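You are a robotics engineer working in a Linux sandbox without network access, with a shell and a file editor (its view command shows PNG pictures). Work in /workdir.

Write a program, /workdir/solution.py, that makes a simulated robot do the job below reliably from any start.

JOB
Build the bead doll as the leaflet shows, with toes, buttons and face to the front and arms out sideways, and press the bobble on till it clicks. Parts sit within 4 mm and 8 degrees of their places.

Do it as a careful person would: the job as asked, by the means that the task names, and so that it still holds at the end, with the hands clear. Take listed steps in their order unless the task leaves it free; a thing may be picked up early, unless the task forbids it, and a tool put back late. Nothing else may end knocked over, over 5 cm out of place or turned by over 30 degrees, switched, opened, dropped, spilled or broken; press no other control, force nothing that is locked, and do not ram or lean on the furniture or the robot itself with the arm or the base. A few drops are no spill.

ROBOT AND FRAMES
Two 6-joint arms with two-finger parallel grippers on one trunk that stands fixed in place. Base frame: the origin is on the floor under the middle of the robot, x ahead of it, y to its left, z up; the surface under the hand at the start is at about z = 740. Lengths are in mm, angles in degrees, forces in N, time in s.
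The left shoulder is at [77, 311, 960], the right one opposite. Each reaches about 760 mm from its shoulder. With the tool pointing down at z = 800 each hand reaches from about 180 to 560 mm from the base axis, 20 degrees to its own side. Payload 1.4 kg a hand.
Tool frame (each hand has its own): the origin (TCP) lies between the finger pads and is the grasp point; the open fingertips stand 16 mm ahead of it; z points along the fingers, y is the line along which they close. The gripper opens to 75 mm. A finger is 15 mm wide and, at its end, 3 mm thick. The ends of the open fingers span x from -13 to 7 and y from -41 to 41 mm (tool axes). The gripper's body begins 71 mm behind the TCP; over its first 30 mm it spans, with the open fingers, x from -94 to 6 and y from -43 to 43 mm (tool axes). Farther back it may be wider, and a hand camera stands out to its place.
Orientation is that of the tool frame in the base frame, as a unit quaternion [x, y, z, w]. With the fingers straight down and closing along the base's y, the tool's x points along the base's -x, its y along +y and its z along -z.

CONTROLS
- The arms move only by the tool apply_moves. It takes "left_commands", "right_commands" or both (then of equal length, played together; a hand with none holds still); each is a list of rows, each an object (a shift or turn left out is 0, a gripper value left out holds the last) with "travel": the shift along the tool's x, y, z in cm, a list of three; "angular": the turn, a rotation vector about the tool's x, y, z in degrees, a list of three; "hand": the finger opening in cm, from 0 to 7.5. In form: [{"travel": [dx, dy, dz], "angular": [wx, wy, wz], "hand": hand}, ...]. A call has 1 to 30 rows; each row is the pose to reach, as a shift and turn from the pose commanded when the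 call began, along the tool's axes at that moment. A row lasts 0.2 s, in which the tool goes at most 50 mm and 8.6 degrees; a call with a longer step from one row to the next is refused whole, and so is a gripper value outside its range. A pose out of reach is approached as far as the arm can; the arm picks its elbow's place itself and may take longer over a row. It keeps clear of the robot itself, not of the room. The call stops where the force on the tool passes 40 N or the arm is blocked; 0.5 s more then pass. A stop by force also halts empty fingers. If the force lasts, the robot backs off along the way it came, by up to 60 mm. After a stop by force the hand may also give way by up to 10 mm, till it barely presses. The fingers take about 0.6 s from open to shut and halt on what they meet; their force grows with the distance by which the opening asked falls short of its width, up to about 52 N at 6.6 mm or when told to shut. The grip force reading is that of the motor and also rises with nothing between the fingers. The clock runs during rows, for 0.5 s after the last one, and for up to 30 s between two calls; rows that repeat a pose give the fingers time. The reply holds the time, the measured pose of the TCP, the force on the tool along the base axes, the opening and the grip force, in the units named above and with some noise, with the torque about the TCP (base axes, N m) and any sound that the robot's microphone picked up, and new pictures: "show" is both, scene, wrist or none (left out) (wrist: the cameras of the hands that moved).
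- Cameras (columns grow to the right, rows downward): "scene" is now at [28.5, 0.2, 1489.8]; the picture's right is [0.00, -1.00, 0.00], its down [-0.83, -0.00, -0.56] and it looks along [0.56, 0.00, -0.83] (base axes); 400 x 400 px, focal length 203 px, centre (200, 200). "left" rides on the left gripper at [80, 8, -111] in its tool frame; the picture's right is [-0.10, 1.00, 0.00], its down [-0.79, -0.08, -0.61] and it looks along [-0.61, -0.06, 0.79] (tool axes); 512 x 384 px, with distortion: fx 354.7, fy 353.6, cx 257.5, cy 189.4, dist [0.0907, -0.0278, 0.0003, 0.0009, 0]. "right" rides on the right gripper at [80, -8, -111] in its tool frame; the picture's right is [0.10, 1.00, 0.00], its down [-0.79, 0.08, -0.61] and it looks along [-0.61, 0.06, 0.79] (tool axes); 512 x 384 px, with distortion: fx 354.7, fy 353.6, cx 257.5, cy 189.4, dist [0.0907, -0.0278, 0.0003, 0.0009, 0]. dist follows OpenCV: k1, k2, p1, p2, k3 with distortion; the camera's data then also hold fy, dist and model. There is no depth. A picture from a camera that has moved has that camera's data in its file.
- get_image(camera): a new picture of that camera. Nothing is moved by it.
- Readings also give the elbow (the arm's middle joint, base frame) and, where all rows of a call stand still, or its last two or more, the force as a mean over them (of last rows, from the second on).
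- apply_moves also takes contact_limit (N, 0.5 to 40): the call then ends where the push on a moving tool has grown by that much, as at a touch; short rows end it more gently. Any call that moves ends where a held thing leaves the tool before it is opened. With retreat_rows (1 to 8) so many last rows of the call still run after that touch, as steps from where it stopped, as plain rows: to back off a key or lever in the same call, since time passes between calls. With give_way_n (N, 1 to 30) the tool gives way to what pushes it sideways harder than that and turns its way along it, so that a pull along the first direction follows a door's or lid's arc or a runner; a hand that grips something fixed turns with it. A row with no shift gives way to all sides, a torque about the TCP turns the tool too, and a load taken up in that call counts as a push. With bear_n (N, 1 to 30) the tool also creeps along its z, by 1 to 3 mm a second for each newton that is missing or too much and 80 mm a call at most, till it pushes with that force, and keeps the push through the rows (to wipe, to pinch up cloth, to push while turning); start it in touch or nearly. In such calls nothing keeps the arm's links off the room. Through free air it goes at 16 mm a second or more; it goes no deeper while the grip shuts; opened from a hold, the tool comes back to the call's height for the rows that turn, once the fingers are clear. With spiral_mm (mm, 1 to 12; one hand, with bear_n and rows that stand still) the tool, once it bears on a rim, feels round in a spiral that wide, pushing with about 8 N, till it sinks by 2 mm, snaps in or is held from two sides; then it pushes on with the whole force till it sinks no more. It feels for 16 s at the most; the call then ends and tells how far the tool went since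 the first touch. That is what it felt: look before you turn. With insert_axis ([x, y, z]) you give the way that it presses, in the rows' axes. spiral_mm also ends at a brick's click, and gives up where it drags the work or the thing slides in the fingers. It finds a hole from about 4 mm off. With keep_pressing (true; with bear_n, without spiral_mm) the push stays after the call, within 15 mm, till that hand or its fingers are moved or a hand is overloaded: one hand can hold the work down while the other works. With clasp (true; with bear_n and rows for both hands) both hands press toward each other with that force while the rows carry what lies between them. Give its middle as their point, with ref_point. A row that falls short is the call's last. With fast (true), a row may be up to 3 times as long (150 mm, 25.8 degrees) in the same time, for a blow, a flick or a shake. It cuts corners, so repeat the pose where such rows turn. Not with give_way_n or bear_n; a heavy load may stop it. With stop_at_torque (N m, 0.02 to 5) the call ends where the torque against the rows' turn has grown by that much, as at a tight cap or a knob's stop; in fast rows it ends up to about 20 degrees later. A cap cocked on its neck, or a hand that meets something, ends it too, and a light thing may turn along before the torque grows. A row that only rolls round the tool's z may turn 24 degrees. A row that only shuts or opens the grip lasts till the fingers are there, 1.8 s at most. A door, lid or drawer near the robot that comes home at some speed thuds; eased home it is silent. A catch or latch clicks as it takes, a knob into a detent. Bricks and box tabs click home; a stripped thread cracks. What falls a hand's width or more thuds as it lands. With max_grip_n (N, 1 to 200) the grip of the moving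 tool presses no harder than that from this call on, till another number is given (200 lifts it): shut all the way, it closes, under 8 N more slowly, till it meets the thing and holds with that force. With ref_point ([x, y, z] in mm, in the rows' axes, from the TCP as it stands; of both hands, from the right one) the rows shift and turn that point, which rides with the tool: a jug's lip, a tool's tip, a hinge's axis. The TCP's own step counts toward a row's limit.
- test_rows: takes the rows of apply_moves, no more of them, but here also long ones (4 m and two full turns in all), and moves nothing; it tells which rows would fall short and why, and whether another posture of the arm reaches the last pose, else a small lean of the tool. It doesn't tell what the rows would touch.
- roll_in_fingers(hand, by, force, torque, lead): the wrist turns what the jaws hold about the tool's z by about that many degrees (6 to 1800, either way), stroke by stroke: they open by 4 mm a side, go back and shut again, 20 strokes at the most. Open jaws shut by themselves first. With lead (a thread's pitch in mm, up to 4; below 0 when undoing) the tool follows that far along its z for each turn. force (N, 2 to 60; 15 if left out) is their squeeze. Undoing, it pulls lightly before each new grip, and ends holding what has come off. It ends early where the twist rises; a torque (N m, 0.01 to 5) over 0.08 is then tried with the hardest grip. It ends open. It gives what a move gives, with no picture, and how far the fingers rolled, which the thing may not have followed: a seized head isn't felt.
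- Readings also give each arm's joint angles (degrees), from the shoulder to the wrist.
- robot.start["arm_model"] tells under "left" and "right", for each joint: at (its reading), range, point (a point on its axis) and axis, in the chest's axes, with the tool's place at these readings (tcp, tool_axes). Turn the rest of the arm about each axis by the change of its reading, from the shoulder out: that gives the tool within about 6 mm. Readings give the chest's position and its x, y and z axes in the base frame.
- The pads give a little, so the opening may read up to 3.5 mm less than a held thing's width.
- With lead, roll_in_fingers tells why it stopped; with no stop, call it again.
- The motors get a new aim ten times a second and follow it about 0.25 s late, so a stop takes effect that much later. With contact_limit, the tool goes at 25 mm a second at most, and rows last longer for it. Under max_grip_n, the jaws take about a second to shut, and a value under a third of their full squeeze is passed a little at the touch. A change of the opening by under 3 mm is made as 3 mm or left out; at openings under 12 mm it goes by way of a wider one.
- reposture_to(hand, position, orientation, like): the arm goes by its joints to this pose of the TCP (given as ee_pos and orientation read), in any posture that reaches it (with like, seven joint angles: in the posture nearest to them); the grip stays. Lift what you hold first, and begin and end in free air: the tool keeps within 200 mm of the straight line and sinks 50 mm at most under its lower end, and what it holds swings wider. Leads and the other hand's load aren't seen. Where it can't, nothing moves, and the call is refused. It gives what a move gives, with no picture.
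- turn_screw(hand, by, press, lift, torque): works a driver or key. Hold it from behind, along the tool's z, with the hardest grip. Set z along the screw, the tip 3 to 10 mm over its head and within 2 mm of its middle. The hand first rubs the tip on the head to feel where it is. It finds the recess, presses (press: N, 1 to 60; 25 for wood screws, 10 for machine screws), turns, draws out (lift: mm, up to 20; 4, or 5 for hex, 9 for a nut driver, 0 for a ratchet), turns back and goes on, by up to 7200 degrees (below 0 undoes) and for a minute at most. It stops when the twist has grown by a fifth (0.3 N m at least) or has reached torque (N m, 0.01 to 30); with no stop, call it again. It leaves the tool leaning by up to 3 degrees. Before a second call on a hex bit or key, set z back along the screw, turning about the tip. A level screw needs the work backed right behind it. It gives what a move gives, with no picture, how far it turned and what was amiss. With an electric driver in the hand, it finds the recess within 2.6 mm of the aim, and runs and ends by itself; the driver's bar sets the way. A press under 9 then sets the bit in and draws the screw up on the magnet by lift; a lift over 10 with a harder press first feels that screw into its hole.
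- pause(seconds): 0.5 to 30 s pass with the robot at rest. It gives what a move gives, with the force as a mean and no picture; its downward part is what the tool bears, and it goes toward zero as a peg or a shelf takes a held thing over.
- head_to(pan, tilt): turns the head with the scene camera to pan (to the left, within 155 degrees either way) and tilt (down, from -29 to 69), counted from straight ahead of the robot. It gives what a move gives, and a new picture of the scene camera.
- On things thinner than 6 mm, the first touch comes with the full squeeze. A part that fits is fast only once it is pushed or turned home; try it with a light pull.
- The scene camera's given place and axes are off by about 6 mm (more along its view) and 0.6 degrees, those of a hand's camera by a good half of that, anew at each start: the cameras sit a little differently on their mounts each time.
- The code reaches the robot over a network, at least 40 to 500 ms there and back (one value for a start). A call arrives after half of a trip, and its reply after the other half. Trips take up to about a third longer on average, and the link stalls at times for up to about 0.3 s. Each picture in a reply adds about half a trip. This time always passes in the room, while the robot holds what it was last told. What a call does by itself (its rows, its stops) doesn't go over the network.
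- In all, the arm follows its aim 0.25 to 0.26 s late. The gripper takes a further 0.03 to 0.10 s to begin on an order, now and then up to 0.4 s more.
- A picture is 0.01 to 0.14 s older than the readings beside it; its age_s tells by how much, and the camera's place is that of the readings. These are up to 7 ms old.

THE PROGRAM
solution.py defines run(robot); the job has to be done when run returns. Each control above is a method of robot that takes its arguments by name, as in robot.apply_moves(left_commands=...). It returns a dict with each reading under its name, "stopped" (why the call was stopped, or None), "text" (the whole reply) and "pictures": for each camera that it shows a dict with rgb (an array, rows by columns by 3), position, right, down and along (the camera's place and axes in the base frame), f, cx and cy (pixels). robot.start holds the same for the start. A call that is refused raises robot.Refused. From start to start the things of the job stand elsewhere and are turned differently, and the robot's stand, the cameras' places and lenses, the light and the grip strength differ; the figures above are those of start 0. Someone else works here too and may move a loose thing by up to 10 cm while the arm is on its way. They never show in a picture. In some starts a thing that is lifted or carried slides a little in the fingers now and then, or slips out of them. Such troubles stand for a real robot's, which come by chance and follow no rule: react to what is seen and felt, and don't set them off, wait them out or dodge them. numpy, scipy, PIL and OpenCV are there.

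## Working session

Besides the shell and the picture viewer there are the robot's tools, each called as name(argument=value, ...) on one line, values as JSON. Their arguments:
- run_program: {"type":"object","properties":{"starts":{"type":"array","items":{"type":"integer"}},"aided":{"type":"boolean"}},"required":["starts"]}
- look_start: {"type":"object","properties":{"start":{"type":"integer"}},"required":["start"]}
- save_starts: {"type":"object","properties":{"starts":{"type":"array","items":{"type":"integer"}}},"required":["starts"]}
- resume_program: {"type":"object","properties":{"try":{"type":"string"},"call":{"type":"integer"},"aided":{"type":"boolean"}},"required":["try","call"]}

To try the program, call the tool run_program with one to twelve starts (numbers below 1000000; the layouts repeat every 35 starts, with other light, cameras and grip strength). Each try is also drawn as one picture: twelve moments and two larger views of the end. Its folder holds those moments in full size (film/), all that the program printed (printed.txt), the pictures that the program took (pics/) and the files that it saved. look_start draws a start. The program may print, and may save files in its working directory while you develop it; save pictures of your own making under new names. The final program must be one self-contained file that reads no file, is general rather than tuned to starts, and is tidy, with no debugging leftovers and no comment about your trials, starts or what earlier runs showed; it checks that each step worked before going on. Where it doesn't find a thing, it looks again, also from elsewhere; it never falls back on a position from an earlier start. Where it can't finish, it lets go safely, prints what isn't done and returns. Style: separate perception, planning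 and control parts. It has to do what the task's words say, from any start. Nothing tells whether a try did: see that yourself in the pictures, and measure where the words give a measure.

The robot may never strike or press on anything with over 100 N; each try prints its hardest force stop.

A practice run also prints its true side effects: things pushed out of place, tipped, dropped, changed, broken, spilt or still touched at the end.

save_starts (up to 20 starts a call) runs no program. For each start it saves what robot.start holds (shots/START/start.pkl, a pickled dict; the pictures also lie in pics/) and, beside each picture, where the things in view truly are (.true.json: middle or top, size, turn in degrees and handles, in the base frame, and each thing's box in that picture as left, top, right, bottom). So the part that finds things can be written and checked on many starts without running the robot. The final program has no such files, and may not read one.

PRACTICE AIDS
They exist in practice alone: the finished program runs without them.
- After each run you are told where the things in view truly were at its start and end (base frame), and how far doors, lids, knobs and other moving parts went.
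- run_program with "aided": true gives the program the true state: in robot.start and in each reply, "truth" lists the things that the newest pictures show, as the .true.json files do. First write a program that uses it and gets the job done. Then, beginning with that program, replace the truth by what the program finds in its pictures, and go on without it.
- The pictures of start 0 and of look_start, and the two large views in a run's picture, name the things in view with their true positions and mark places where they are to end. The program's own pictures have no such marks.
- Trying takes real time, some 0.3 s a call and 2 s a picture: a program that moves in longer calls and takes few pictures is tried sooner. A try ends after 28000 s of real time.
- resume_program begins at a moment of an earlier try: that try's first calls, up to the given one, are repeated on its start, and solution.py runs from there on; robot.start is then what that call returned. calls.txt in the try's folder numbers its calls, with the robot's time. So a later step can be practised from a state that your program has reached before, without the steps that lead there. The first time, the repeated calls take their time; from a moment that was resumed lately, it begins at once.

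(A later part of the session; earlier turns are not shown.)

```bash
cd /workdir; cat src/job.py
```

```text
from hands import *
# ---- begin
# ======================================================================================
# The job
# ======================================================================================
class Builder:
    GRIP_FORCE, FULL_GRIP, PRESS_FORCE = 30.0, 200.0, 27.0
    MOST_MOVES, MOST_TROUBLES, MOST_SEARCHES = 160, 12, 3

    def __init__(self, robot):
        self.hands = Hands(robot)
        self.scene, self.world, self.arms = self.hands.scene, self.hands.world, self.hands.arms
        self.doll = self.attempt = None
        self.exits, self.searches = {}, 0

    def note(self, *words):
        pass

    # ---------------------------------------------------------------- looking
    def survey(self):
        sightings = self.hands.first_survey()
        self.scene.calibrate(sightings)
        self.scene.take_stock(sightings)
        if self.scene.wanted():
            self.scene.take_stock(sightings, self.scene.wanted())
        self.hands.sync()
        if self.scene.wanted():
            self.search([], everywhere=True)
        if not self.world.of_kind("plinth"):
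            raise Trouble("the plinth was not found")
        self.doll = Doll(self.world)

    def search(self, spots, everywhere):
        """Look for the missing parts round some spots, and then, if asked, all over the table."""
        self.note("search", None, self.scene.wanted(), spots)
        grid = [np.array([x, y, TABLE + 20]) for x in (270, 430, 590) for y in (-200, -40, 120, 280, 420)] * everywhere
        grid.sort(key=lambda spot: np.linalg.norm(spot - (spots or [(430, 100, TABLE)])[0]))
        sightings = []
        for spot, near in [(spot, near) for spot in spots for near in (220.0, 300.0)] + [(spot, 260.0) for spot in grid]:
            for _ in range(2):
                across = spot - sightings[-1].camera[:3, 3] if sightings else None
                sighting = self.hands.view(spot[None], near=near, across=across)
                sightings = sightings[-5:] + [sighting] * bool(sighting)
            wanted = self.scene.wanted()
            haunts = {kind: self.doll.haunts(kind) for kind in wanted} if self.doll else {}
            for body in self.scene.take_stock(sightings, wanted, haunts):
                self.note("found", body)
                if self.doll:
                    self.doll.adopt(body)
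            self.hands.sync()
            if not self.scene.wanted():
                return

    def find(self, body, everywhere=True):
        """Look for a part that is not where it was."""
        body.misses, body.mounted, before = max(body.misses, 1), False, body.place
        self.search([apply(before, middle_of(body.kind)[None])[0]], everywhere)
        if body is not self.doll.plinth:
            self.doll.adopt(body)
        elif body.misses or np.linalg.norm(body.place[:2, 3] - before[:2, 3]) < 1e-3:
            body.mounted = True
        else:
            self.doll.follow_plinth(before)

    def examine(self, body):
        """Look at a part from new sides until it is sure where it stands and which way it faces."""
        body.examined, around = True, turn(Z, np.arange(0.0, 360.0, 30.0))[:, :, 0]
        for _ in range(4):
            if body.misses > 1 or (body.faced and body.confirmed):
                return
            middle = apply(body.place, middle_of(body.kind)[None])
            offsets = np.reshape(body.seen_from, (-1, 3)) - middle
            known = (np.exp(3 * unit(offsets) @ around.T) / np.linalg.norm(offsets, axis=1)[:, None] ** 2).sum(0)
            self.hands.view(middle, facing=around[known.argmin()])

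    def inspect(self, bodies):
        """See from the doll's front that some of its parts are where they were left; look for those that are not."""
        unseen = set(bodies)
        for angle in (0, 50, -50):
            targets = np.array([apply(body.place, middle_of(body.kind)[None])[0] for body in unseen])
            sighting = self.hands.view(targets, facing=turn(Z, angle) @ self.doll.front, near=150.0 + np.ptp(targets[:, 2]))
            unseen = {body for body in unseen if not (sighting and body in sighting.fits and body.faced)}
            if not unseen:
                break
        self.note("checked", list(bodies), unseen)
        return unseen

    def check_load(self, body, slip=1.0):
        """See where a carried part now sits in the fingers."""
        self.feel_load(body)
        self.doll.carried(body, slip)
        sighting = self.hands.look(body.holder)
        for wider in (1.0, 2.5):
            if body not in sighting.fits and body.misses:
                self.world.loosen([body], spread_of(2.5, 2.5, 6, 6) * wider ** 2, self.hands.tool(body.holder) @ pose(PAD))
                self.scene.take_in([sighting])
        return sighting

    def feel_load(self, body):
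        if self.arms[body.holder].opening < max(1.2, 0.4 * body.width - 2):
            self.doll.dropped(body)
            raise Trouble(f"the {body.kind} has slipped out of the fingers")

    # ---------------------------------------------------------------- taking a part
    def fetch(self, body, grasp):
        """Close a hand on a part, where it stands or where the other hand holds it."""
        hands, side, arm = self.hands, grasp.side, self.arms[grasp.side]

        def target(distance=0.0):
            hands.sync()
            return shifted(self.world.pose_of(body) @ grasp.grip, out * distance)

        def recheck(last_chance=False):
            seen.append(body in hands.look(side).fits)
            step = step_between(planned, target())
            body.misses += last_chance and not (any(seen) or body.mounted or body.holder)
            if (body.misses and not body.holder) or np.linalg.norm(step[:3]) > 12 or np.linalg.norm(step[3:]) > 14:
                raise Trouble(f"the {body.kind} is not as it was")

        planned, seen = self.world.pose_of(body) @ grasp.grip, []
        self.attempt, body.misses = (body, side, planned), 0
        if body.holder:
            out, clear = -planned[:3, 2], Relay.STAND_OFF - HOVER
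            arm.set_fingers(min(OPEN, grasp.width + Relay.SLACK))
            hands.go_to(side, target(Relay.STAND_OFF))
        else:
            hands.park(opposite(side))
            out, clear = hands.way_out(side, body, planned, grasp.width)
            if hands.draw_near(side, target(clear + HOVER)):
                recheck()
            arm.set_fingers(hands.widest(side, [target(), target(clear / 2)], grasp.width, [body]))
            hands.go_to(side, target(clear + HOVER))
        self.exits[side] = target(clear + HOVER)
        for distance in (min(clear + 4, 24) if body.holder else clear + 4, 0):
            recheck(last_chance=not distance)
            hands.glide(side, target(distance), PAD, across=1.5)
        hands.settle(side, target(), PAD, 1.0, 1.0, 1.5)
        recheck()
        hands.settle(side, target(), PAD, 0.8, 0.8, 1.2)
        self.note("before closing", body)
        opening = arm.opening
        arm.set_fingers(0, self.GRIP_FORCE)
        hands.sync()
        if not -4.5 < arm.opening - grasp.width < 2.5:
            arm.set_fingers(opening)
            self.world.loosen([body], spread_of(3, 0.5, 2, 8))
            raise Trouble(f"the fingers did not close round the {body.kind}")
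        del self.exits[side]
        body.lay = body.lay if body.holder else body.place[:3, :3]
        self.doll.grasped(body, side, apply(grasp.grip, PAD[None])[0], grasp.width)
        self.check_load(body, 0.3)
        self.note("closed", body)

    def lift(self, body):
        """Take a held part straight up off the table or off its peg."""
        hands, side, stop = self.hands, body.holder, self.doll.departure(body)
        body.aloft = not stop.peg
        hands.glide(side, shifted(hands.tool(side), Z * stop.rise), body.place[:3, 3], across=1.0 if stop.peg else 3.0)
        body.aloft = True
        self.check_load(body)
        self.note("lifted", body)

    def hand_over(self, body, move):
        hands, giver = self.hands, body.holder
        self.attempt = body, giver, move.place @ move.grasp.grip
        hands.park(opposite(giver))
        hands.go_to(giver, move.place @ inverse(body.place))
        self.check_load(body)
        self.fetch(body, move.taker)
        self.exits[giver] = hands.tool(giver) @ pose(-Z * Relay.STAND_OFF)
        self.arms[giver].set_fingers(min(OPEN, move.grasp.width + Relay.SLACK))
        self.back_out(giver)
        hands.park(giver)
        self.check_load(body)
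        self.note("handed over", body)

    # ---------------------------------------------------------------- leaving a part
    def deliver(self, body, move):
        """Bring a held part to a stop, and let it go there."""
        hands, side = self.hands, body.holder
        support, tip = move.stop.peg or (None, 0.0)
        relative = inverse(support.place) @ move.place if support else move.place
        mouth = MOUTHS.get(body.kind, 0.0)

        def tool_at(height):
            seat = support.place @ relative @ pose(Z * height) if support else shifted(relative, Z * height)
            return seat @ inverse(body.place)

        def hole():
            return apply(body.place, mouth * Z[None])[0]

        self.attempt, self.arms[side].heard = (body, side, tool_at(0)), ""
        if body.aloft:
            hands.park(opposite(side))
            hands.go_to(side, tool_at(move.stop.rise))
            self.check_load(body)
            self.note("hover", body)
            if support:
                self.thread(body, support, tip - mouth, tool_at, hole)
        body.aloft = False
        try:
            hands.glide(side, tool_at(move.drop + 2.5), hole())
            self.check_load(body, 0.5)
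            hands.settle(side, tool_at(move.drop + (1.8 if support else 1.0)), hole(), 1.0, 1.6 if support else 1.0, 1.2)
        except Trouble:
            self.note("held up", body)
            if not body.holder or not (support and self.doll.departure(body).shares_peg(move.stop)):
                raise
        self.note("lowered", body)
        if body.kind == "bobble" and support:
            self.press(body)
        self.release(body, support, relative)

    def thread(self, body, support, tip, tool_at, hole):
        """Put a part's hole over the tip of a peg, with the free hand's camera watching from the side."""
        hands, side = self.hands, body.holder

        def watch():
            sightings = [self.check_load(body, 0.4)] + [hands.look(opposite(side)) for _ in range(bool(watched))]
            return any(part in sighting.fits for sighting in sightings for part in self.doll.parts)

        point = apply(tool_at(tip), hole()[None])[0]
        watched = hands.view(point + np.outer([-12, 0, 12], Z), opposite(side), across=point - self.world.arms[side].camera()[:3, 3])
        if self.doll.plinth.misses > 1 and not (watched and support in watched.fits):
            raise Trouble("the plinth is not where it was")
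        body.aloft = False
        hands.glide(side, tool_at(tip + 5), hole(), across=1.5)
        for attempt in range(6):
            hands.settle(side, tool_at(tip + 3.5), hole(), 1.0, 1.5, 1.2)
            if not watch():
                self.doll.plinth.misses += 2
                raise Trouble("the plinth is not where it was")
            hands.settle(side, tool_at(tip + 2), hole(), 0.7, 1.5, 1.0)
            self.note("aligned", body)
            threaded = tool_at(max(tip - 9, 2.5))
            try:
                hands.glide(side, threaded, hole(), stride=4.0)
            except Trouble:
                self.feel_load(body)
                self.note("wiggle", body)
                self.arms[side].wiggle(hands.posture(side, threaded), 1.5 + 0.3 * attempt)
            if watched:
                self.doll.carried(body, 0.5)
                hands.look(opposite(side))
            else:
                self.check_load(body, 0.5)
            offset = (inverse(tool_at(tip) @ body.place) @ self.world.pose_of(body))[:3, 3]
            self.note("entered", body, offset)
            if offset[2] < -4.5 and np.hypot(*offset[:2]) < 4:
                return hands.park(opposite(side))
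            self.doll.rocked()
            hands.glide(side, shifted(hands.tool(side), Z * (4 - offset[2])), hole(), across=2.0)
        raise Trouble(f"the {body.kind} does not go onto its peg")

    def press(self, body):
        """Push the bobble home."""
        arm = self.arms[body.holder]
        if "snap" not in arm.heard:
            arm.set_fingers(0, self.FULL_GRIP)
            arm.press(body.place[:3, 3], self.PRESS_FORCE, "snap")
            self.hands.sync()
        self.doll.clicked = "snap" in arm.heard
        self.note("pressed", body, arm.heard)

    def release(self, body, support, relative):
        hands, side, arm = self.hands, body.holder, self.arms[body.holder]
        tool = hands.tool(side)
        out, clear = hands.way_out(side, body, tool, body.width)
        self.exits[side] = shifted(tool, out * (clear + HOVER))
        opening = hands.widest(side, [tool, shifted(tool, out * clear / 2)], body.width)
        self.doll.released(body, support, relative)
        arm.set_fingers(opening, self.GRIP_FORCE)
        self.back_out(side)
        arm.set_fingers(hands.widest(side, [hands.tool(side)], arm.opening, most=25.0))
        seen = body in hands.look(side).fits
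        self.note("released", body)
        if not support:
            body.misses, body.examined, body.seen_from = body.misses + (not seen), False, body.seen_from[-2:]
        elif (not seen or body.kind in ("head", "wig", "bobble")) and self.inspect([body]) and body.misses:
            self.find(body)

    def back_out(self, side):
        """Draw an empty hand away from the parts, along the way that it came or that was chosen for it."""
        hands, goal = self.hands, self.exits.pop(side)
        tool = hands.tool(side)
        way = goal[:3, 3] - tool[:3, 3]
        length = np.linalg.norm(way)
        if length > HOVER:
            hands.glide(side, shifted(tool, way * (length - HOVER + 3) / length), PAD, across=1.5)
        hands.glide(side, shifted(tool, way), PAD, stride=25.0, across=3.0)

    # ---------------------------------------------------------------- the steps
    def set_aside(self, body):
        """Put a part down at a free place on the table."""
        for _ in range(2 - bool(body.holder)):
            if body.holder and not body.aloft:
                self.lift(body)
            move = self.doll.plan_aside(body, self.hands.parking)
            self.note("plan", body, move)
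            if move is None:
                raise Trouble(f"there is no way to put the {body.kind} aside")
            if body.holder:
                self.deliver(body, move)
            else:
                self.fetch(body, move.grasp)

    def advance(self, bodies):
        """Make the next move with one of the parts of a step."""
        body = bodies[0]
        if not body.holder and not body.mounted:
            if body.misses:
                return self.find(body)
            if not body.examined:
                return self.examine(body)
            if self.doll.burden(body):
                return self.set_aside(self.doll.burden(body))
            if body.kind == "arm" and body.seat is None and len(bodies) == 2 and not (bodies[1].mounted or bodies[1].misses):
                return self.doll.allot(bodies, self.hands.parking)
        body.corrections += body.mounted
        move = self.doll.plan(body, self.hands.parking)
        self.note("plan", body, move)
        if body.holder and not body.aloft and not (move and move.stop and self.doll.departure(body).shares_peg(move.stop)):
            self.lift(body)
        elif move and not body.holder:
            self.fetch(body, move.grasp)
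        elif move:
            (self.hand_over if move.taker else self.deliver)(body, move)
        elif not body.mounted:
            self.attempt, body.examined = (body, None, np.eye(4)), False
            obstacle = body if body.holder else self.doll.neighbour(body)
            if obstacle:
                self.set_aside(obstacle)
            raise Trouble(f"no way was found to move the {body.kind}")

    def recover(self):
        """After trouble: get the empty hands clear, and note what was lost."""
        self.hands.sync()
        for side in list(self.exits):
            self.back_out(side)
        for body in filter(None, map(self.world.held_by, SIDES)):
            self.feel_load(body)

    def tend_strays(self, kind):
        """Deal with what is in the way of the next step: a wrong part in a hand, or things that have been moved."""
        held = [body for body in self.world.bodies if body.holder]
        if held and held[0].kind != kind:
            self.set_aside(held[0])
        elif self.doll.plinth.misses > 1 and (not held or held[0].aloft):
            self.find(self.doll.plinth)
            self.doll.plinth.misses = 0
        elif not held:
            for body in self.world.bodies:
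                if body.misses > 1 and not body.mounted and body.kind != kind and not body.sought:
                    body.sought = True
                    self.find(body, everywhere=False)

    def build(self):
        """Work until every part sits in its place, or until trying again is of no use."""
        approved = None
        for _ in range(self.MOST_MOVES):
            try:
                self.recover()
                self.tend_strays(self.doll.next_kind()[0])
                kind, bodies = self.doll.next_kind()
                self.note("next", None, kind)
                if kind in ("bobble", None) and approved != [kind]:
                    approved = [kind]
                    self.inspect([part for part in self.doll.parts if part.kind in ("shoe", "bodice", "arm")])
                    self.inspect([part for part in self.doll.parts if part.kind in ("head", "wig", "hat", "bobble")])
                elif kind is None:
                    return
                elif bodies and not (bodies[0].misses and not bodies[0].holder and not bodies[0].mounted):
                    self.advance(bodies)
                elif self.searches == self.MOST_SEARCHES:
                    return print(f"The {kind} cannot be found.")
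                else:
                    self.find(bodies[0]) if bodies else self.search([], everywhere=True)
                    self.searches = (self.searches + 1) * (kind in self.scene.wanted())
            except Trouble as trouble:
                self.note("trouble", None, trouble)
                if self.attempt:
                    body, *grasp = self.attempt
                    body.troubles.append(grasp)
                    if len(body.troubles) > self.MOST_TROUBLES:
                        return print(f"Giving up: {trouble}.")

    def finish(self):
        """Put down what is still held, and take both hands out of the way."""
        for side in SIDES:
            for action in (self.recover, lambda: self.world.held_by(side) and self.set_aside(self.world.held_by(side)),
                           lambda: self.hands.park(side)):
                try:
                    action()
                except Trouble as trouble:
                    print(f"While tidying up: {trouble}.")


def run(robot):
    builder = Builder(robot)
    try:
        builder.survey()
        builder.build()
    except Trouble as trouble:
        print(f"Stopped: {trouble}.")
    builder.finish()
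    undone = builder.doll.undone() if builder.doll else list(STEP_OF)
    print(f"Not done: {', '.join(undone)}." if undone else "The doll is built and the bobble has clicked.")
```

```bash
cd /workdir; cat src/hands.py src/control.py src/doll.py
```

```text
from doll import *
from scene import *
from control import *
# ---- begin
# ======================================================================================
# Control, part 2: both hands and their cameras, in the room as the filter knows it
# ======================================================================================
# Poses of the tool as x, y, z, heading and pitch: out of the way, and for pictures of the whole table.
PARKING = {"left": (230, 470, 1030, 20, 10), "right": (230, -470, 1030, -20, 10)}
SURVEY = {"left": [(270, 400, 985, -80, -15), (420, 400, 985, -80, 0), (420, 80, 985, -80, 15), (370, 0, 985, -40, 15),
                   (420, 240, 985, 0, 15), (420, 160, 985, 40, 15), (420, 0, 1040, 80, -30), (420, 160, 1040, 100, -30),
                   (320, 240, 1040, 120, -30)],
          "right": [(420, -320, 985, 80, 15), (420, -80, 985, 80, 15), (270, 80, 985, 60, 15), (270, -160, 985, 20, 0),
                    (370, -160, 985, -20, 15)]}


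class Hands:
    def __init__(self, robot):
        self.scene = Scene(robot.start)
        self.world = self.scene.world
        self.arms = {side: Arm(robot, side) for side in SIDES}
        self.parking = {side: self.fixed_posture(side, PARKING[side]) for side in SIDES}

    def fixed_posture(self, side, values):
        return self.arms[side].chain.solve(pose(values[:3], tool_axes(*values[3:])))[0]

    def stance(self):
        return {side: (arm.q, arm.opening) for side, arm in self.arms.items()}

    def sync(self):
        for side, (q, opening) in self.stance().items():
            self.world.move_arm(side, q, opening)

    def tool(self, side):
        self.sync()
        return self.world.arms[side].tool()

    def posture(self, side, tool):
        self.sync()
        q, room = self.world.arms[side].posture(tool[None])
        if room[0] < 0:
            raise Trouble(f"a pose is out of the {side} arm's reach")
        return q[0]

    def look(self, side):
        sighting = self.scene.sighting(side, self.arms[side].picture(), self.stance())
        self.scene.take_in([sighting])
        return sighting

    def first_survey(self):
        """Pictures of the whole table from well above it, before anything is known of it."""
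        shots = []
        for side in SIDES:
            self.arms[side].follow([self.parking[side]], opening=OPEN)
        for side, arm in self.arms.items():
            for values in SURVEY[side]:
                arm.follow([self.fixed_posture(side, values)])
                shots.append((side, arm.picture(), self.stance()))
                self.scene.learn_light(*shots[-1][:2])
            arm.follow([self.parking[side]])
        return [self.scene.sighting(*shot) for shot in shots]

    def travel(self, side, goal):
        """Go to a posture through free air, high up if that can be done, and say whether a way was found."""
        self.sync()
        arm, load, space = self.arms[side], self.world.held_by(side), Space(self.world, side)
        for narrow, height, rounds in ((0.0, 210.0, 150), (0.0, 0.0, 400), (200.0, 0.0, 1200)):
            way = Route(space, [arm.q, goal], arm.opening, load, narrow, height).solve(rounds)
            if way is not None:
                arm.follow(way, 25.0 if load else 40.0)
                self.sync()
                return True
        return False

    def go_to(self, side, tool):
        if not self.travel(side, self.posture(side, tool)):
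            raise Trouble(f"there is no free way for the {side} arm")

    def draw_near(self, side, tool):
        """Go to a free place some way above a pose, and say whether there is one."""
        self.sync()
        back = unit(np.cross(Z, tool[:3, 1]))
        q, room = self.world.arms[side].posture(shifted(tool, np.array([85 * Z + 20 * back, 65 * Z + 55 * back])))
        free = (room > 3) & (Space(self.world, side).gaps(q, OPEN)[0] > 14)
        return free.any() and self.travel(side, q[free.argmax()])

    def park(self, side):
        arm = self.arms[side]
        if np.abs(arm.q - self.parking[side]).max() > 5 and not self.travel(side, self.parking[side]):
            raise Trouble(f"the {side} arm cannot get out of the way")
        if arm.opening < OPEN - 5 and not self.world.held_by(side):
            arm.set_fingers(OPEN)

    def view(self, targets, side=None, **wishes):
        """Take a picture of some points from the best place that a given hand, or either free hand, gets to."""
        self.sync()
        options = []
        for option in [side] if side else [option for option in SIDES if not self.world.held_by(option)]:
            other_posture = self.arms[opposite(option)].q if side else self.parking[opposite(option)]
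            options += viewpoints(self.world, option, other_posture, targets, **wishes)
        for _, option, goal in sorted(options, key=lambda entry: entry[0]):
            if not side:
                self.park(opposite(option))
            if self.travel(option, goal):
                if self.arms[option].opening < OPEN - 5:
                    self.arms[option].set_fingers(OPEN)
                return self.look(option)

    def settle(self, side, tool, point, across, upward, angle):
        """Bring the tool to a pose, judged by a point that rides with it."""
        worst = self.arms[side].settle(self.posture(side, tool), point, across, upward, angle)
        self.sync()
        return worst

    def glide(self, side, tool, point, stride=12.0, across=1.0):
        """Go to a pose in short steps that keep a point on a straight line."""
        arm, start = self.arms[side], self.tool(side)
        ends = apply(np.array([start, tool]), point[None])[:, 0]
        swing = rotation_vector(tool[:3, :3] @ start[:3, :3].T)
        count = int(max(np.linalg.norm(ends[1] - ends[0]) / stride, np.linalg.norm(swing) / (0.7 * stride))) + 1
        for share in np.arange(1, count + 1) / count:
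            middle = ends[0] + share * (ends[1] - ends[0])
            goal = self.posture(side, pose(middle, rotation(share * swing) @ start[:3, :3]) @ pose(-point))
            arm.step(goal, point, across / 2, 2.0, across / 2)
            if arm.settle(goal, point, across, 3.0, 1.2 * across, tries=3) > 1.7 and arm.settle(goal, point, 2 * across, 4.5, 2.4 * across, tries=2) > 1.1:
                raise Trouble(f"the {side} hand is held up")
        self.sync()

    def widest(self, side, tools, width, without=(), most=9.0):
        """The opening round a width that leaves the fingers as much room outside as inside, at all these poses."""
        space, postures = Space(self.world, side, without), np.array([self.posture(side, tool) for tool in tools])
        for margin in np.arange(most, 2.0, -1.0):
            if space.gaps(postures, min(OPEN, width + 2 * margin), reach=10.0)[0].min() > 0.6 * margin:
                break
        return float(np.clip(width + 2 * margin, 12.5, OPEN))

    def way_out(self, side, body, tool, width):
        """The direction in which open fingers best leave a part, and after how far they are clear of it."""
        self.sync()
        space, cloud = Space(self.world, side, [body]), cKDTree(apply(self.world.pose_of(body), skin_points(body.kind)))
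        distances, options = np.arange(3.0, 100.0, 4.0), []
        for out, handicap in ((Z, 0), (unit(np.cross(Z, tool[:3, 1])), 14), (-tool[:3, 2], 10)):
            tools = shifted(tool, distances[:, None] * out)
            shut, opened = ((cloud.query(apply(tools, hand[:, :3]), distance_upper_bound=45)[0] - hand[:, 3]).min(1)
                            for hand in (hand_balls(side, 0), hand_balls(side, width + 9)))
            clear = distances[shut < 0].max(initial=0) + 2
            used = distances < clear + HOVER
            q, room = self.world.arms[side].posture(tools[used])
            gap = min(np.min(space.gaps(q, width + 4, reach=10.0)), opened[used].min(), room.min(), 3.0)
            options.append((clear + handicap - 20 * gap, out, clear))
        return min(options, key=lambda option: option[0])[1:]
from shapes import *
# ---- begin
# ======================================================================================
# Control: moving an arm with soft, sticky joints. Poses here are as the motors read them.
# ======================================================================================
class Trouble(Exception):
    """A step did not go as planned; the caller may look again and retry."""


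class Arm:
    # How far the command must lead a joint before it follows, going up and going down, and more for each N m of load.
    DRAG = np.array([[0.52, 0.43, 0.35, 0.5, 0.85, 0.8], [0.52, 0.66, 0.7, 0.6, 0.85, 0.8]])
    LOAD_DRAG = np.array([0.0, 0.105, 0.1, 0.5, 0.55, 0.0])
    # Scatter of the smallest step that each joint can make.
    SCATTER = np.array([0.08, 0.16, 0.2, 0.14, 0.1, 0.1])
    # Torque of each joint, in N m, for a degree by which the command leads it.
    STIFFNESS = np.array([1.4, 1.4, 1.4, 0.175, 0.175, 0.175])
    SUBSETS = [np.flatnonzero(pick) for pick in np.ndindex(*[2] * 6) if any(pick)]

    def __init__(self, robot, side):
        self.robot, self.side = robot, side
        self.chain = Chain(robot.start, side)
        self.drag, self.boost, self.heard = self.DRAG.copy(), np.zeros((2, 6)), ""
        self.read(robot.start)
        self.resynchronise()

    def read(self, reply):
        """Take the joint angles from a reply, refined by the tool's pose, which is read more finely."""
        q = np.array(reply[self.side + "_joint angles"])[Chain.JOINTS]
        tool, slope = self.chain.pose(q), self.chain.jacobian(q)
        axes = Rotation.from_quat(reply[self.side + "_orientation"]).as_matrix()
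        miss = np.r_[reply[self.side + "_ee_pos"] - tool[:3, 3], rotation_vector(axes @ tool[:3, :3].T), np.zeros(6)]
        noise = np.repeat([0.1, 0.12, 0.05, 0.05], 3)
        self.q = q + np.linalg.lstsq(np.vstack([slope, np.eye(6)]) / noise[:, None], miss / noise, rcond=None)[0]
        self.opening, self.reply = reply[self.side + "_width"], reply

    def rows(self, postures):
        steps = step_between(self.aim_pose, self.chain.pose(np.array(postures)))
        return [{"travel": list(step[:3] / 10), "angular": list(step[3:])} for step in steps]

    def spaced(self, postures, stride=40.0, twist=7.5):
        """The way through these postures, filled in so that no row is too long."""
        filled = []
        for a, b in zip(postures, postures[1:]):
            count = 1
            while True:
                way = np.linspace(a, b, count + 1)
                tools = self.chain.pose(way)
                steps = step_between(tools[:-1], tools[1:])
                excess = max(np.linalg.norm(steps[:, :3], axis=1).max() / stride,
                             np.linalg.norm(steps[:, 3:], axis=1).max() / twist, np.abs(b - a).max() / count / 10)
                if excess <= 1:
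                    break
                count = max(count + 1, int(count * excess))
            filled.extend(way[1:])
        return filled

    def send(self, postures, opening=None, **options):
        """Command these postures one after the other, and note the sounds that are heard."""
        postures = self.spaced([self.aim, *np.clip(postures, self.chain.low + 0.3, self.chain.high - 0.3)], 48, 8.3)
        for first in range(0, len(postures), 30):
            batch = postures[first:first + 30]
            rows = self.rows(batch)
            if opening is not None:
                rows = [dict(row, hand=float(np.clip(opening, 0, OPEN)) / 10) for row in rows]
            reply = self.robot.apply_moves(**{self.side + "_commands": rows}, **options)
            self.read(reply)
            self.aim, self.aim_pose = batch[-1], self.chain.pose(batch[-1])
            self.heard += str(reply.get("heard") or "")
            if reply["stopped"] or "out of reach" in reply["text"]:
                self.resynchronise()
                if reply["stopped"] or np.abs(self.q - batch[-1]).max() > 4:
                    raise Trouble(f"the {self.side} arm was stopped: {reply['stopped'] or 'out of reach'}")
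                return self.send(postures[first + 30:], opening, **options) if postures[first + 30:] else None

    def resynchronise(self):
        """At the start and after a stop the commanded pose is unknown: command the pose that is read."""
        position, orientation, joints = (self.reply[f"{self.side}_{key}"]
                                         for key in ("ee_pos", "orientation", "joint angles"))
        self.aim = self.q.copy()
        self.aim_pose = pose(position, Rotation.from_quat(orientation).as_matrix())
        try:
            self.read(self.robot.reposture_to(hand=self.side, position=position, orientation=orientation, like=joints))
        except self.robot.Refused:
            pass

    def slack(self, q):
        """The command under which the joints stay at q."""
        return q + (self.drag[0] - self.drag[1]) / 2

    def lead(self, q, motion):
        """The commands under which the joints pass q with that motion."""
        drag = self.drag + self.boost + self.LOAD_DRAG * np.abs(self.chain.load(q))[:, None]
        share = np.clip(np.abs(motion) / 0.03, 0, 1)
        return self.slack(q) * (1 - share) + share * (q + np.where(motion > 0, drag[:, 0], -drag[:, 1]))

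    def follow(self, way, stride=40.0, opening=None, **options):
        """Go through the postures, leading each joint by its friction, and relax at the end."""
        way = np.array([self.q, *self.spaced([self.q, *way], stride, min(7.5, stride / 2))])
        way = np.insert(way, -1, (way[-2] + 2 * way[-1]) / 3, axis=0)
        rows, self.boost = self.lead(way[1:], np.diff(way, axis=0)), np.zeros((2, 6))
        self.send([*rows, self.slack(way[-1])], opening, **options)

    def twitch(self, change):
        """Move some joints a little, and learn from how far they went. One that sticks is led farther next time."""
        before, boost = self.q, self.boost
        self.follow([before + change], stride=3.0)
        for joint in np.flatnonzero(np.abs(change) > 0.05):
            way, wanted = (int(change[joint] < 0), joint), abs(change[joint])
            short = wanted - (self.q - before)[joint] * np.sign(change[joint])
            if short > wanted - 0.12:
                self.boost[way] = min(boost[way] + min(wanted, 0.35), 1.0)
            else:
                self.drag[way] += 0.25 * np.clip(short + boost[way], -0.4, 0.4)
        self.drag = np.clip(self.drag, self.DRAG - 0.5, self.DRAG + 0.7)

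    def miss(self, goal, point):
        """Shift and turn that bring a point that rides with the tool to its place at the goal posture."""
        tool, target = self.chain.pose(self.q), self.chain.pose(goal)
        return np.r_[apply(target, point[None])[0] - apply(tool, point[None])[0],
                     rotation_vector(target[:3, :3] @ tool[:3, :3].T)]

    def step(self, goal, point, across, upward, angle):
        """One twitch towards the goal, with no more joints than are worth their scatter."""
< truncated lines 276-321 >
...)

    def picture(self):
        self.send([self.aim], show="wrist")
        return self.reply["pictures"][self.side]
from planning import *
# ---- begin
# ======================================================================================
# Planning, part 3: where the parts belong, and where they may be put down on the way
# ======================================================================================
# The leaflet's steps: the part, the part whose peg it goes on, its place there, and the height of the peg's tip.
Step = namedtuple("Step", "kind support sideways height tip")
STEPS = [Step("shoe", "plinth", 15, 16.0, 85), Step("stocking", "plinth", 15, 31.0, 85),
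         Step("skirt", "plinth", 0, 66.7, 85), Step("flounce", "skirt", 0, 40.2, 175),
         Step("sash", "skirt", 0, 55.2, 175), Step("bodice", "skirt", 0, 64.2, 175),
         Step("arm", "bodice", 27, 19.8, 34.1), Step("ruff", "skirt", 0, 100.0, 175),
         Step("head", "skirt", 0, 107.5, 175), Step("wig", "skirt", 0, 113.2, 175),
         Step("hat", "skirt", 0, 146.8, 175), Step("bobble", "skirt", 0, 164.5, 175)]
STEP_OF = {step.kind: step for step in STEPS}
# How far up in a hollow part its hole begins.
MOUTHS = {"wig": 26.0}
HOVER = 22.0


class Doll:
    def __init__(self, world):
        self.world, self.clicked = world, False
        self.plinth = world.of_kind("plinth")[0]
        if self.plinth.place[0, 1] < 0:
            world.spin(self.plinth, 180.0, 2.0)
        self.plinth.mounted = True
        self.table_top = ConvexHull([body.place[:2, 3] for body in world.bodies] + [(300, 0), (400, -50), (400, 100)]).equations

    @property
    def parts(self):
        return [self.plinth] + [body for body in self.world.bodies if body.mounted and body is not self.plinth]

    @property
    def front(self):
        return -self.plinth.place[:3, 1]

    def seats(self, kind):
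        """The places for a kind of part, each as a stop."""
        step = STEP_OF[kind]
        support = self.world.of_kind(step.support)[0]
        to_front = wrap(yaw_of(self.plinth.place) - yaw_of(support.place))
        free_fall = 0 if KINDS[kind].period or kind == "bobble" else 60
        return [Stop(support.place @ upright((sign * step.sideways, 0, step.height), to_front + 180.0 * (kind == "arm" and sign < 0)),
                     step.tip - step.height + HOVER, drop=free_fall, peg=(support, step.tip - step.height))
                for sign in ((-1, 1) if step.sideways else (0,))]

    def misfit(self, body):
        """How far a part is from the nearest of its seats: sideways, upwards and in yaw."""
        offset = min((inverse(seat.place) @ self.world.pose_of(body) for seat in self.seats(body.kind)),
                     key=lambda offset: np.linalg.norm(offset[:2, 3]))
        period = KINDS[body.kind].period
        yaw = (yaw_of(offset) + body.front + period / 2) % period - period / 2 if period else 0.0
        return np.hypot(*offset[:2, 3]), offset[2, 3], yaw

    def sits(self, body, height=4.0, angle=8.0):
        if not body.mounted or (body.kind == "bobble" and not self.clicked):
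            return False
        _, above, yaw = self.misfit(body)
        return abs(above) < height and abs(yaw) < angle

    def next_kind(self):
        """The first kind in the leaflet's order that wants work. A part is set right more readily before it is covered."""
        for step, following in zip(STEPS, [*STEPS[1:], None]):
            covered = following and any(body.mounted for body in self.world.of_kind(following.kind))
            bodies = self.world.of_kind(step.kind)
            wanting = [body for body in bodies if not body.mounted
                       or (body.corrections < 4 and not self.sits(body, *((3.6, 6.5) if covered else (2.8, 4.0))))]
            if wanting or len(bodies) < KINDS[step.kind].count:
                return step.kind, sorted(wanting, key=lambda body: (not body.holder, not body.mounted, body.misses, -body.urgency))
        return None, []

    def undone(self):
        return [step.kind for step in STEPS if sum(map(self.sits, self.world.of_kind(step.kind))) < KINDS[step.kind].count]

    def goals(self, body):
        """The seats that no other part has taken, for each way round that the part may sit."""
        taken = [other.place[:2, 3] for other in self.world.of_kind(body.kind) if other.mounted and other is not body]
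        turns = (0.0, 180.0) if KINDS[body.kind].period == 180 else (0.0,)
        return [Stop(seat.place @ upright((0, 0, 0), angle - body.front), seat.rise, drop=seat.drop, peg=seat.peg)
                for seat in self.seats(body.kind) if all(np.linalg.norm(seat.place[:2, 3] - at) > 10 for at in taken)
                for angle in turns]

    def haunts(self, kind):
        """Poses on the doll's pegs in which a part that was let go over them may have come to rest."""
        if not any(body.mounted for body in self.world.of_kind(STEP_OF[kind].support if kind in STEP_OF else None)):
            return []
        yaws = np.arange(0.0, 360.0, 30.0) if kind in SHAPED else [0.0]
        return [seat.place @ upright((0, 0, height), yaw) for seat in self.seats(kind)
                for height in np.arange(0, seat.peg[1], 7.0) for yaw in (yaws if height < 10 else [0.0])]

    def departure(self, body):
        """A part's present pose as a stop, with the height it must be lifted to come off a peg."""
        place = self.world.pose_of(body)
        pegs = [(self.plinth, (0,) if body.kind == "skirt" else (-15, 15), 85)]
        for kind, sideways, tip in (("rest", (-26, 26), 65), ("bodice", (-27, 27), 34.1), ("skirt", (0,), 175)):
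            pegs += [(support, sideways, tip) for support in self.world.of_kind(kind) if support is not body]
        for support, sideways, tip in pegs:
            x, y, z = (inverse(self.world.pose_of(support)) @ place)[:3, 3]
            threaded = 5 < z < tip - MOUTHS.get(body.kind, 0) - 3 and tilt_of(place) < 25
            if threaded and np.hypot(np.abs(x - np.array(sideways)).min(), y) < 4.5:
                return Stop(place, tip - z + HOVER, peg=(support, tip - z))
        return Stop(place)

    def adopt(self, body):
        """A part that was found anew belongs to the doll if it is on one of the pegs that are meant for it."""
        if body.kind in STEP_OF and any(support.mounted for support in self.world.of_kind(STEP_OF[body.kind].support)):
            body.mounted = any(self.departure(body).shares_peg(seat) for seat in self.seats(body.kind))

    def follow_plinth(self, before):
        """The plinth was found at a new place, and what stands on it has gone along."""
        self.plinth.mounted, off = True, wrap(yaw_of(before) - yaw_of(self.plinth.place))
        self.world.spin(self.plinth, *((180.0 * (abs(off) > 90), 2.0) if self.plinth.faced else (off, 10.0)))
        self.plinth.faced = True
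        for body in self.parts[1:]:
            body.place, body.misses = self.plinth.place @ inverse(before) @ body.place, 0
        self.world.loosen(self.parts, spread_of(2, 0.02, 0.02, 5))

    def grasped(self, body, side, centre, width):
        """The fingers have closed on a part, and have pushed that point of it to their middle."""
        body.aloft = bool(body.holder)
        if body.holder:
            self.world.transfer(body, None)
        spread = spread_of(1.0, 0.5, 4.0, 8.0) if body.fallen and not body.aloft else spread_of(0.4, 0.3, 0.6, 3.5)
        self.world.loosen([body], spread, pose(apply(body.place, centre[None])[0]))
        self.world.transfer(body, side)
        self.world.loosen([body], np.diag([0, 3.0, 0, 1.0, 0, 1.0]) ** 2, self.world.arms[side].tool() @ pose(PAD))
        self.world.constrain(lambda place: apply(place, centre[None])[0, 1:2], [body], [0.3])
        body.mounted, body.width = False, width

    def carried(self, body, slip):
        """A held part may have slid between the pads."""
        spread = np.diag([1.0, 0.1, 1.0, 0.3, 1.5, 0.5]) ** 2 * slip ** 2
        self.world.loosen([body], spread, self.world.arms[body.holder].tool() @ pose(PAD))

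    def dropped(self, body):
        self.world.put(body, upright((*self.world.pose_of(body)[:2, 3], TABLE)), spread_of(1, 1, 1, 1))
        body.misses = 3

    def released(self, body, support, relative):
        """A part has been let go, and has sunk to its place on a peg or on the table."""
        world = self.world
        world.transfer(body, None)
        body.fallen, body.mounted = bool(tilt_of(body.place) > 25), bool(support)
        world.loosen([body], spread_of(2.0, 30.0, 2.0, 2.5))
        if support:
            self.rocked()
            world.constrain(lambda own, base: step_between(base @ relative, own)[:5], [body, support], [0.5, 0.5, 1.5, 1.2, 1.2])
        else:
            world.constrain(lambda own: np.r_[own[2, 3] - relative[2, 3], (own[2, :3] - relative[2, :3])[:2] * 57],
                            [body], [2, 8, 8] if body.fallen else [0.15, 0.15, 0.15])
            world.loosen([body], spread_of(4, 0, 0, 8) * body.fallen)

    def rocked(self):
        """Work on the doll may have shifted it, leant its spindle, and turned its beads."""
        self.world.loosen(self.parts, spread_of(0.8, 0.02, 0.02, 0.3))
        upper = [part for part in self.parts if part.kind not in ("plinth", "shoe", "stocking")]
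        if upper:
            self.world.loosen(upper, spread_of(0.3, 0.1, 0.5, 0.5), self.world.of_kind("skirt")[0].place)
        for part in self.parts[1:]:
            self.world.loosen([part], spread_of(0.15, 0.05, 0.2, 1.0), part.place)
            part.votes *= 0.3

    def spots(self, body, count=5):
        """Free places on the table, spread over where the hands reach well."""
        grid = np.stack(np.meshgrid(np.arange(230.0, 600.0, 15.0), np.arange(-260.0, 400.0, 15.0)), -1).reshape(-1, 2)
        grid = grid[(grid @ self.table_top[:, :2].T + self.table_top[:, 2]).max(1) < -5]
        others = [apply(other.place, skin_points(other.kind))[:, :2] for other in self.world.bodies
                  if other is not body and not other.holder]
        room = cKDTree(np.vstack(others)).query(grid)[0] - np.linalg.norm(skin_points(body.kind)[:, :2], axis=1).max()
        room = np.minimum(room, np.linalg.norm(grid - self.plinth.place[:2, 3], axis=1) - 100)
        merit, spots = np.where(room > 8, np.minimum(room, 40) - np.abs(grid[:, 0] - 370) / 12, -np.inf), []
        while len(spots) < count and np.isfinite(merit.max()):
            spots.append(grid[merit.argmax()])
            merit[np.linalg.norm(grid - spots[-1], axis=1) < 85] = -np.inf
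        return spots

    def lay_bys(self, body):
        """Stops on the table where a part can be left and gripped anew. An arm cannot stand, and is laid as it lay."""
        if body.kind == "arm":
            lying = pose(axes=body.lay if body.holder else body.place[:3, :3]) @ pose(-middle_of("arm"))
            ways = [(shifted(lying, Z * (1 - apply(lying, skin_points("arm"))[:, 2].min())), 2.0)] * body.fallen
        else:
            ways = [(np.eye(4), 0.0)] + [(way, 2.0) for way in attitudes(body.kind)[1:] if 70 < tilt_of(way) < 110] * body.fallen
        return [Stop(upright((*spot, TABLE), yaw) @ way, cost=cost) for spot in self.spots(body) for way, cost in ways
                for yaw in (np.arange(0.0, 360.0, 30.0) if KINDS[body.kind].period or cost else [0.0])]

    def burden(self, body):
        """A fallen part that lies on this one, if there is any."""
        cloud = apply(body.place, skin_points(body.kind))
        for other in self.world.bodies:
            if other.fallen and other is not body and not (other.holder or other.misses or body.mounted):
                points = apply(other.place, skin_points(other.kind))
                if points[:, 2].mean() > cloud[:, 2].mean() and cKDTree(cloud[:, :2]).query(points[:, :2])[0].min() < 3:
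                    return other

    def neighbour(self, body):
        """The nearest loose part that may be in the fingers' way, if there is any."""
        loose = [(np.linalg.norm(other.place[:2, 3] - body.place[:2, 3]), other.slot.start, other) for other in self.world.bodies
                 if other is not body and other.kind in STEP_OF and not (other.mounted or other.misses or other.holder)
                 and (other.fallen or other.kind != "arm")]
        return min(loose)[2] if loose and min(loose)[0] < 110 else None

    def plan_aside(self, body, parking):
        """The move that puts a part down at a free place."""
        stops = [stop for stop in self.lay_bys(body)
                 if body.holder or np.linalg.norm(stop.place[:2, 3] - body.place[:2, 3]) > 60]
        return Journey(self.world, body, None if body.holder else self.departure(body), stops, parking).solve() if stops else None

    def allot(self, bodies, parking):
        """Give each of two parts the seat that makes their moves cheapest; the harder one is to go first."""
        moves = [[self.best_move(body, [goal], parking) for goal in self.goals(body)] for body in bodies]
        costs = np.array([[move.cost if move else 100.0 for move in row] for row in moves])
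        crossed = int(costs[0, 1] + costs[1, 0] < costs[0, 0] + costs[1, 1])
        for number, body in enumerate(bodies):
            body.seat = number ^ crossed
            body.urgency = costs[number, body.seat] % 100

    def best_move(self, body, goals, parking):
        """The first move to one of some goals: directly if that is easy, else by lay-bys or from hand to hand."""
        journey = Journey(self.world, body, None if body.holder else self.departure(body), goals, parking)
        moves = [journey.solve()]
        if (not moves[0] or moves[0].cost > Journey.LEG + 2) and body.kind != "arm":
            journey.add(self.lay_bys(body))
            moves.append(journey.solve())
        if not moves[-1] or moves[-1].cost > 2 * Journey.LEG + 2:
            moves.append(Relay(journey).solve())
        return min(filter(None, moves), key=lambda move: move.cost, default=None)

    def plan(self, body, parking):
        """The next move of a part towards its seat. One that is on its peg already is turned or lowered there."""
        here, goals = self.departure(body), self.goals(body)
        own = [Stop(goal.place, 0.0, drop=goal.drop, peg=goal.peg) for goal in goals if here.shares_peg(goal)]
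        if own:
            journey = Journey(self.world, body, None if body.holder else Stop(here.place, 0.0), own, parking)
            if KINDS[body.kind].period == 360:
                journey.add([Stop(own[0].place @ upright((0, 0, 0), yaw), 0.0, peg=own[0].peg) for yaw in range(30, 360, 30)])
            move = journey.solve()
            if move or not body.holder:
                return move
        allotted = body.seat is not None and len(goals) == 2 and self.best_move(body, [goals[body.seat]], parking)
        return allotted or self.best_move(body, goals, parking)
```

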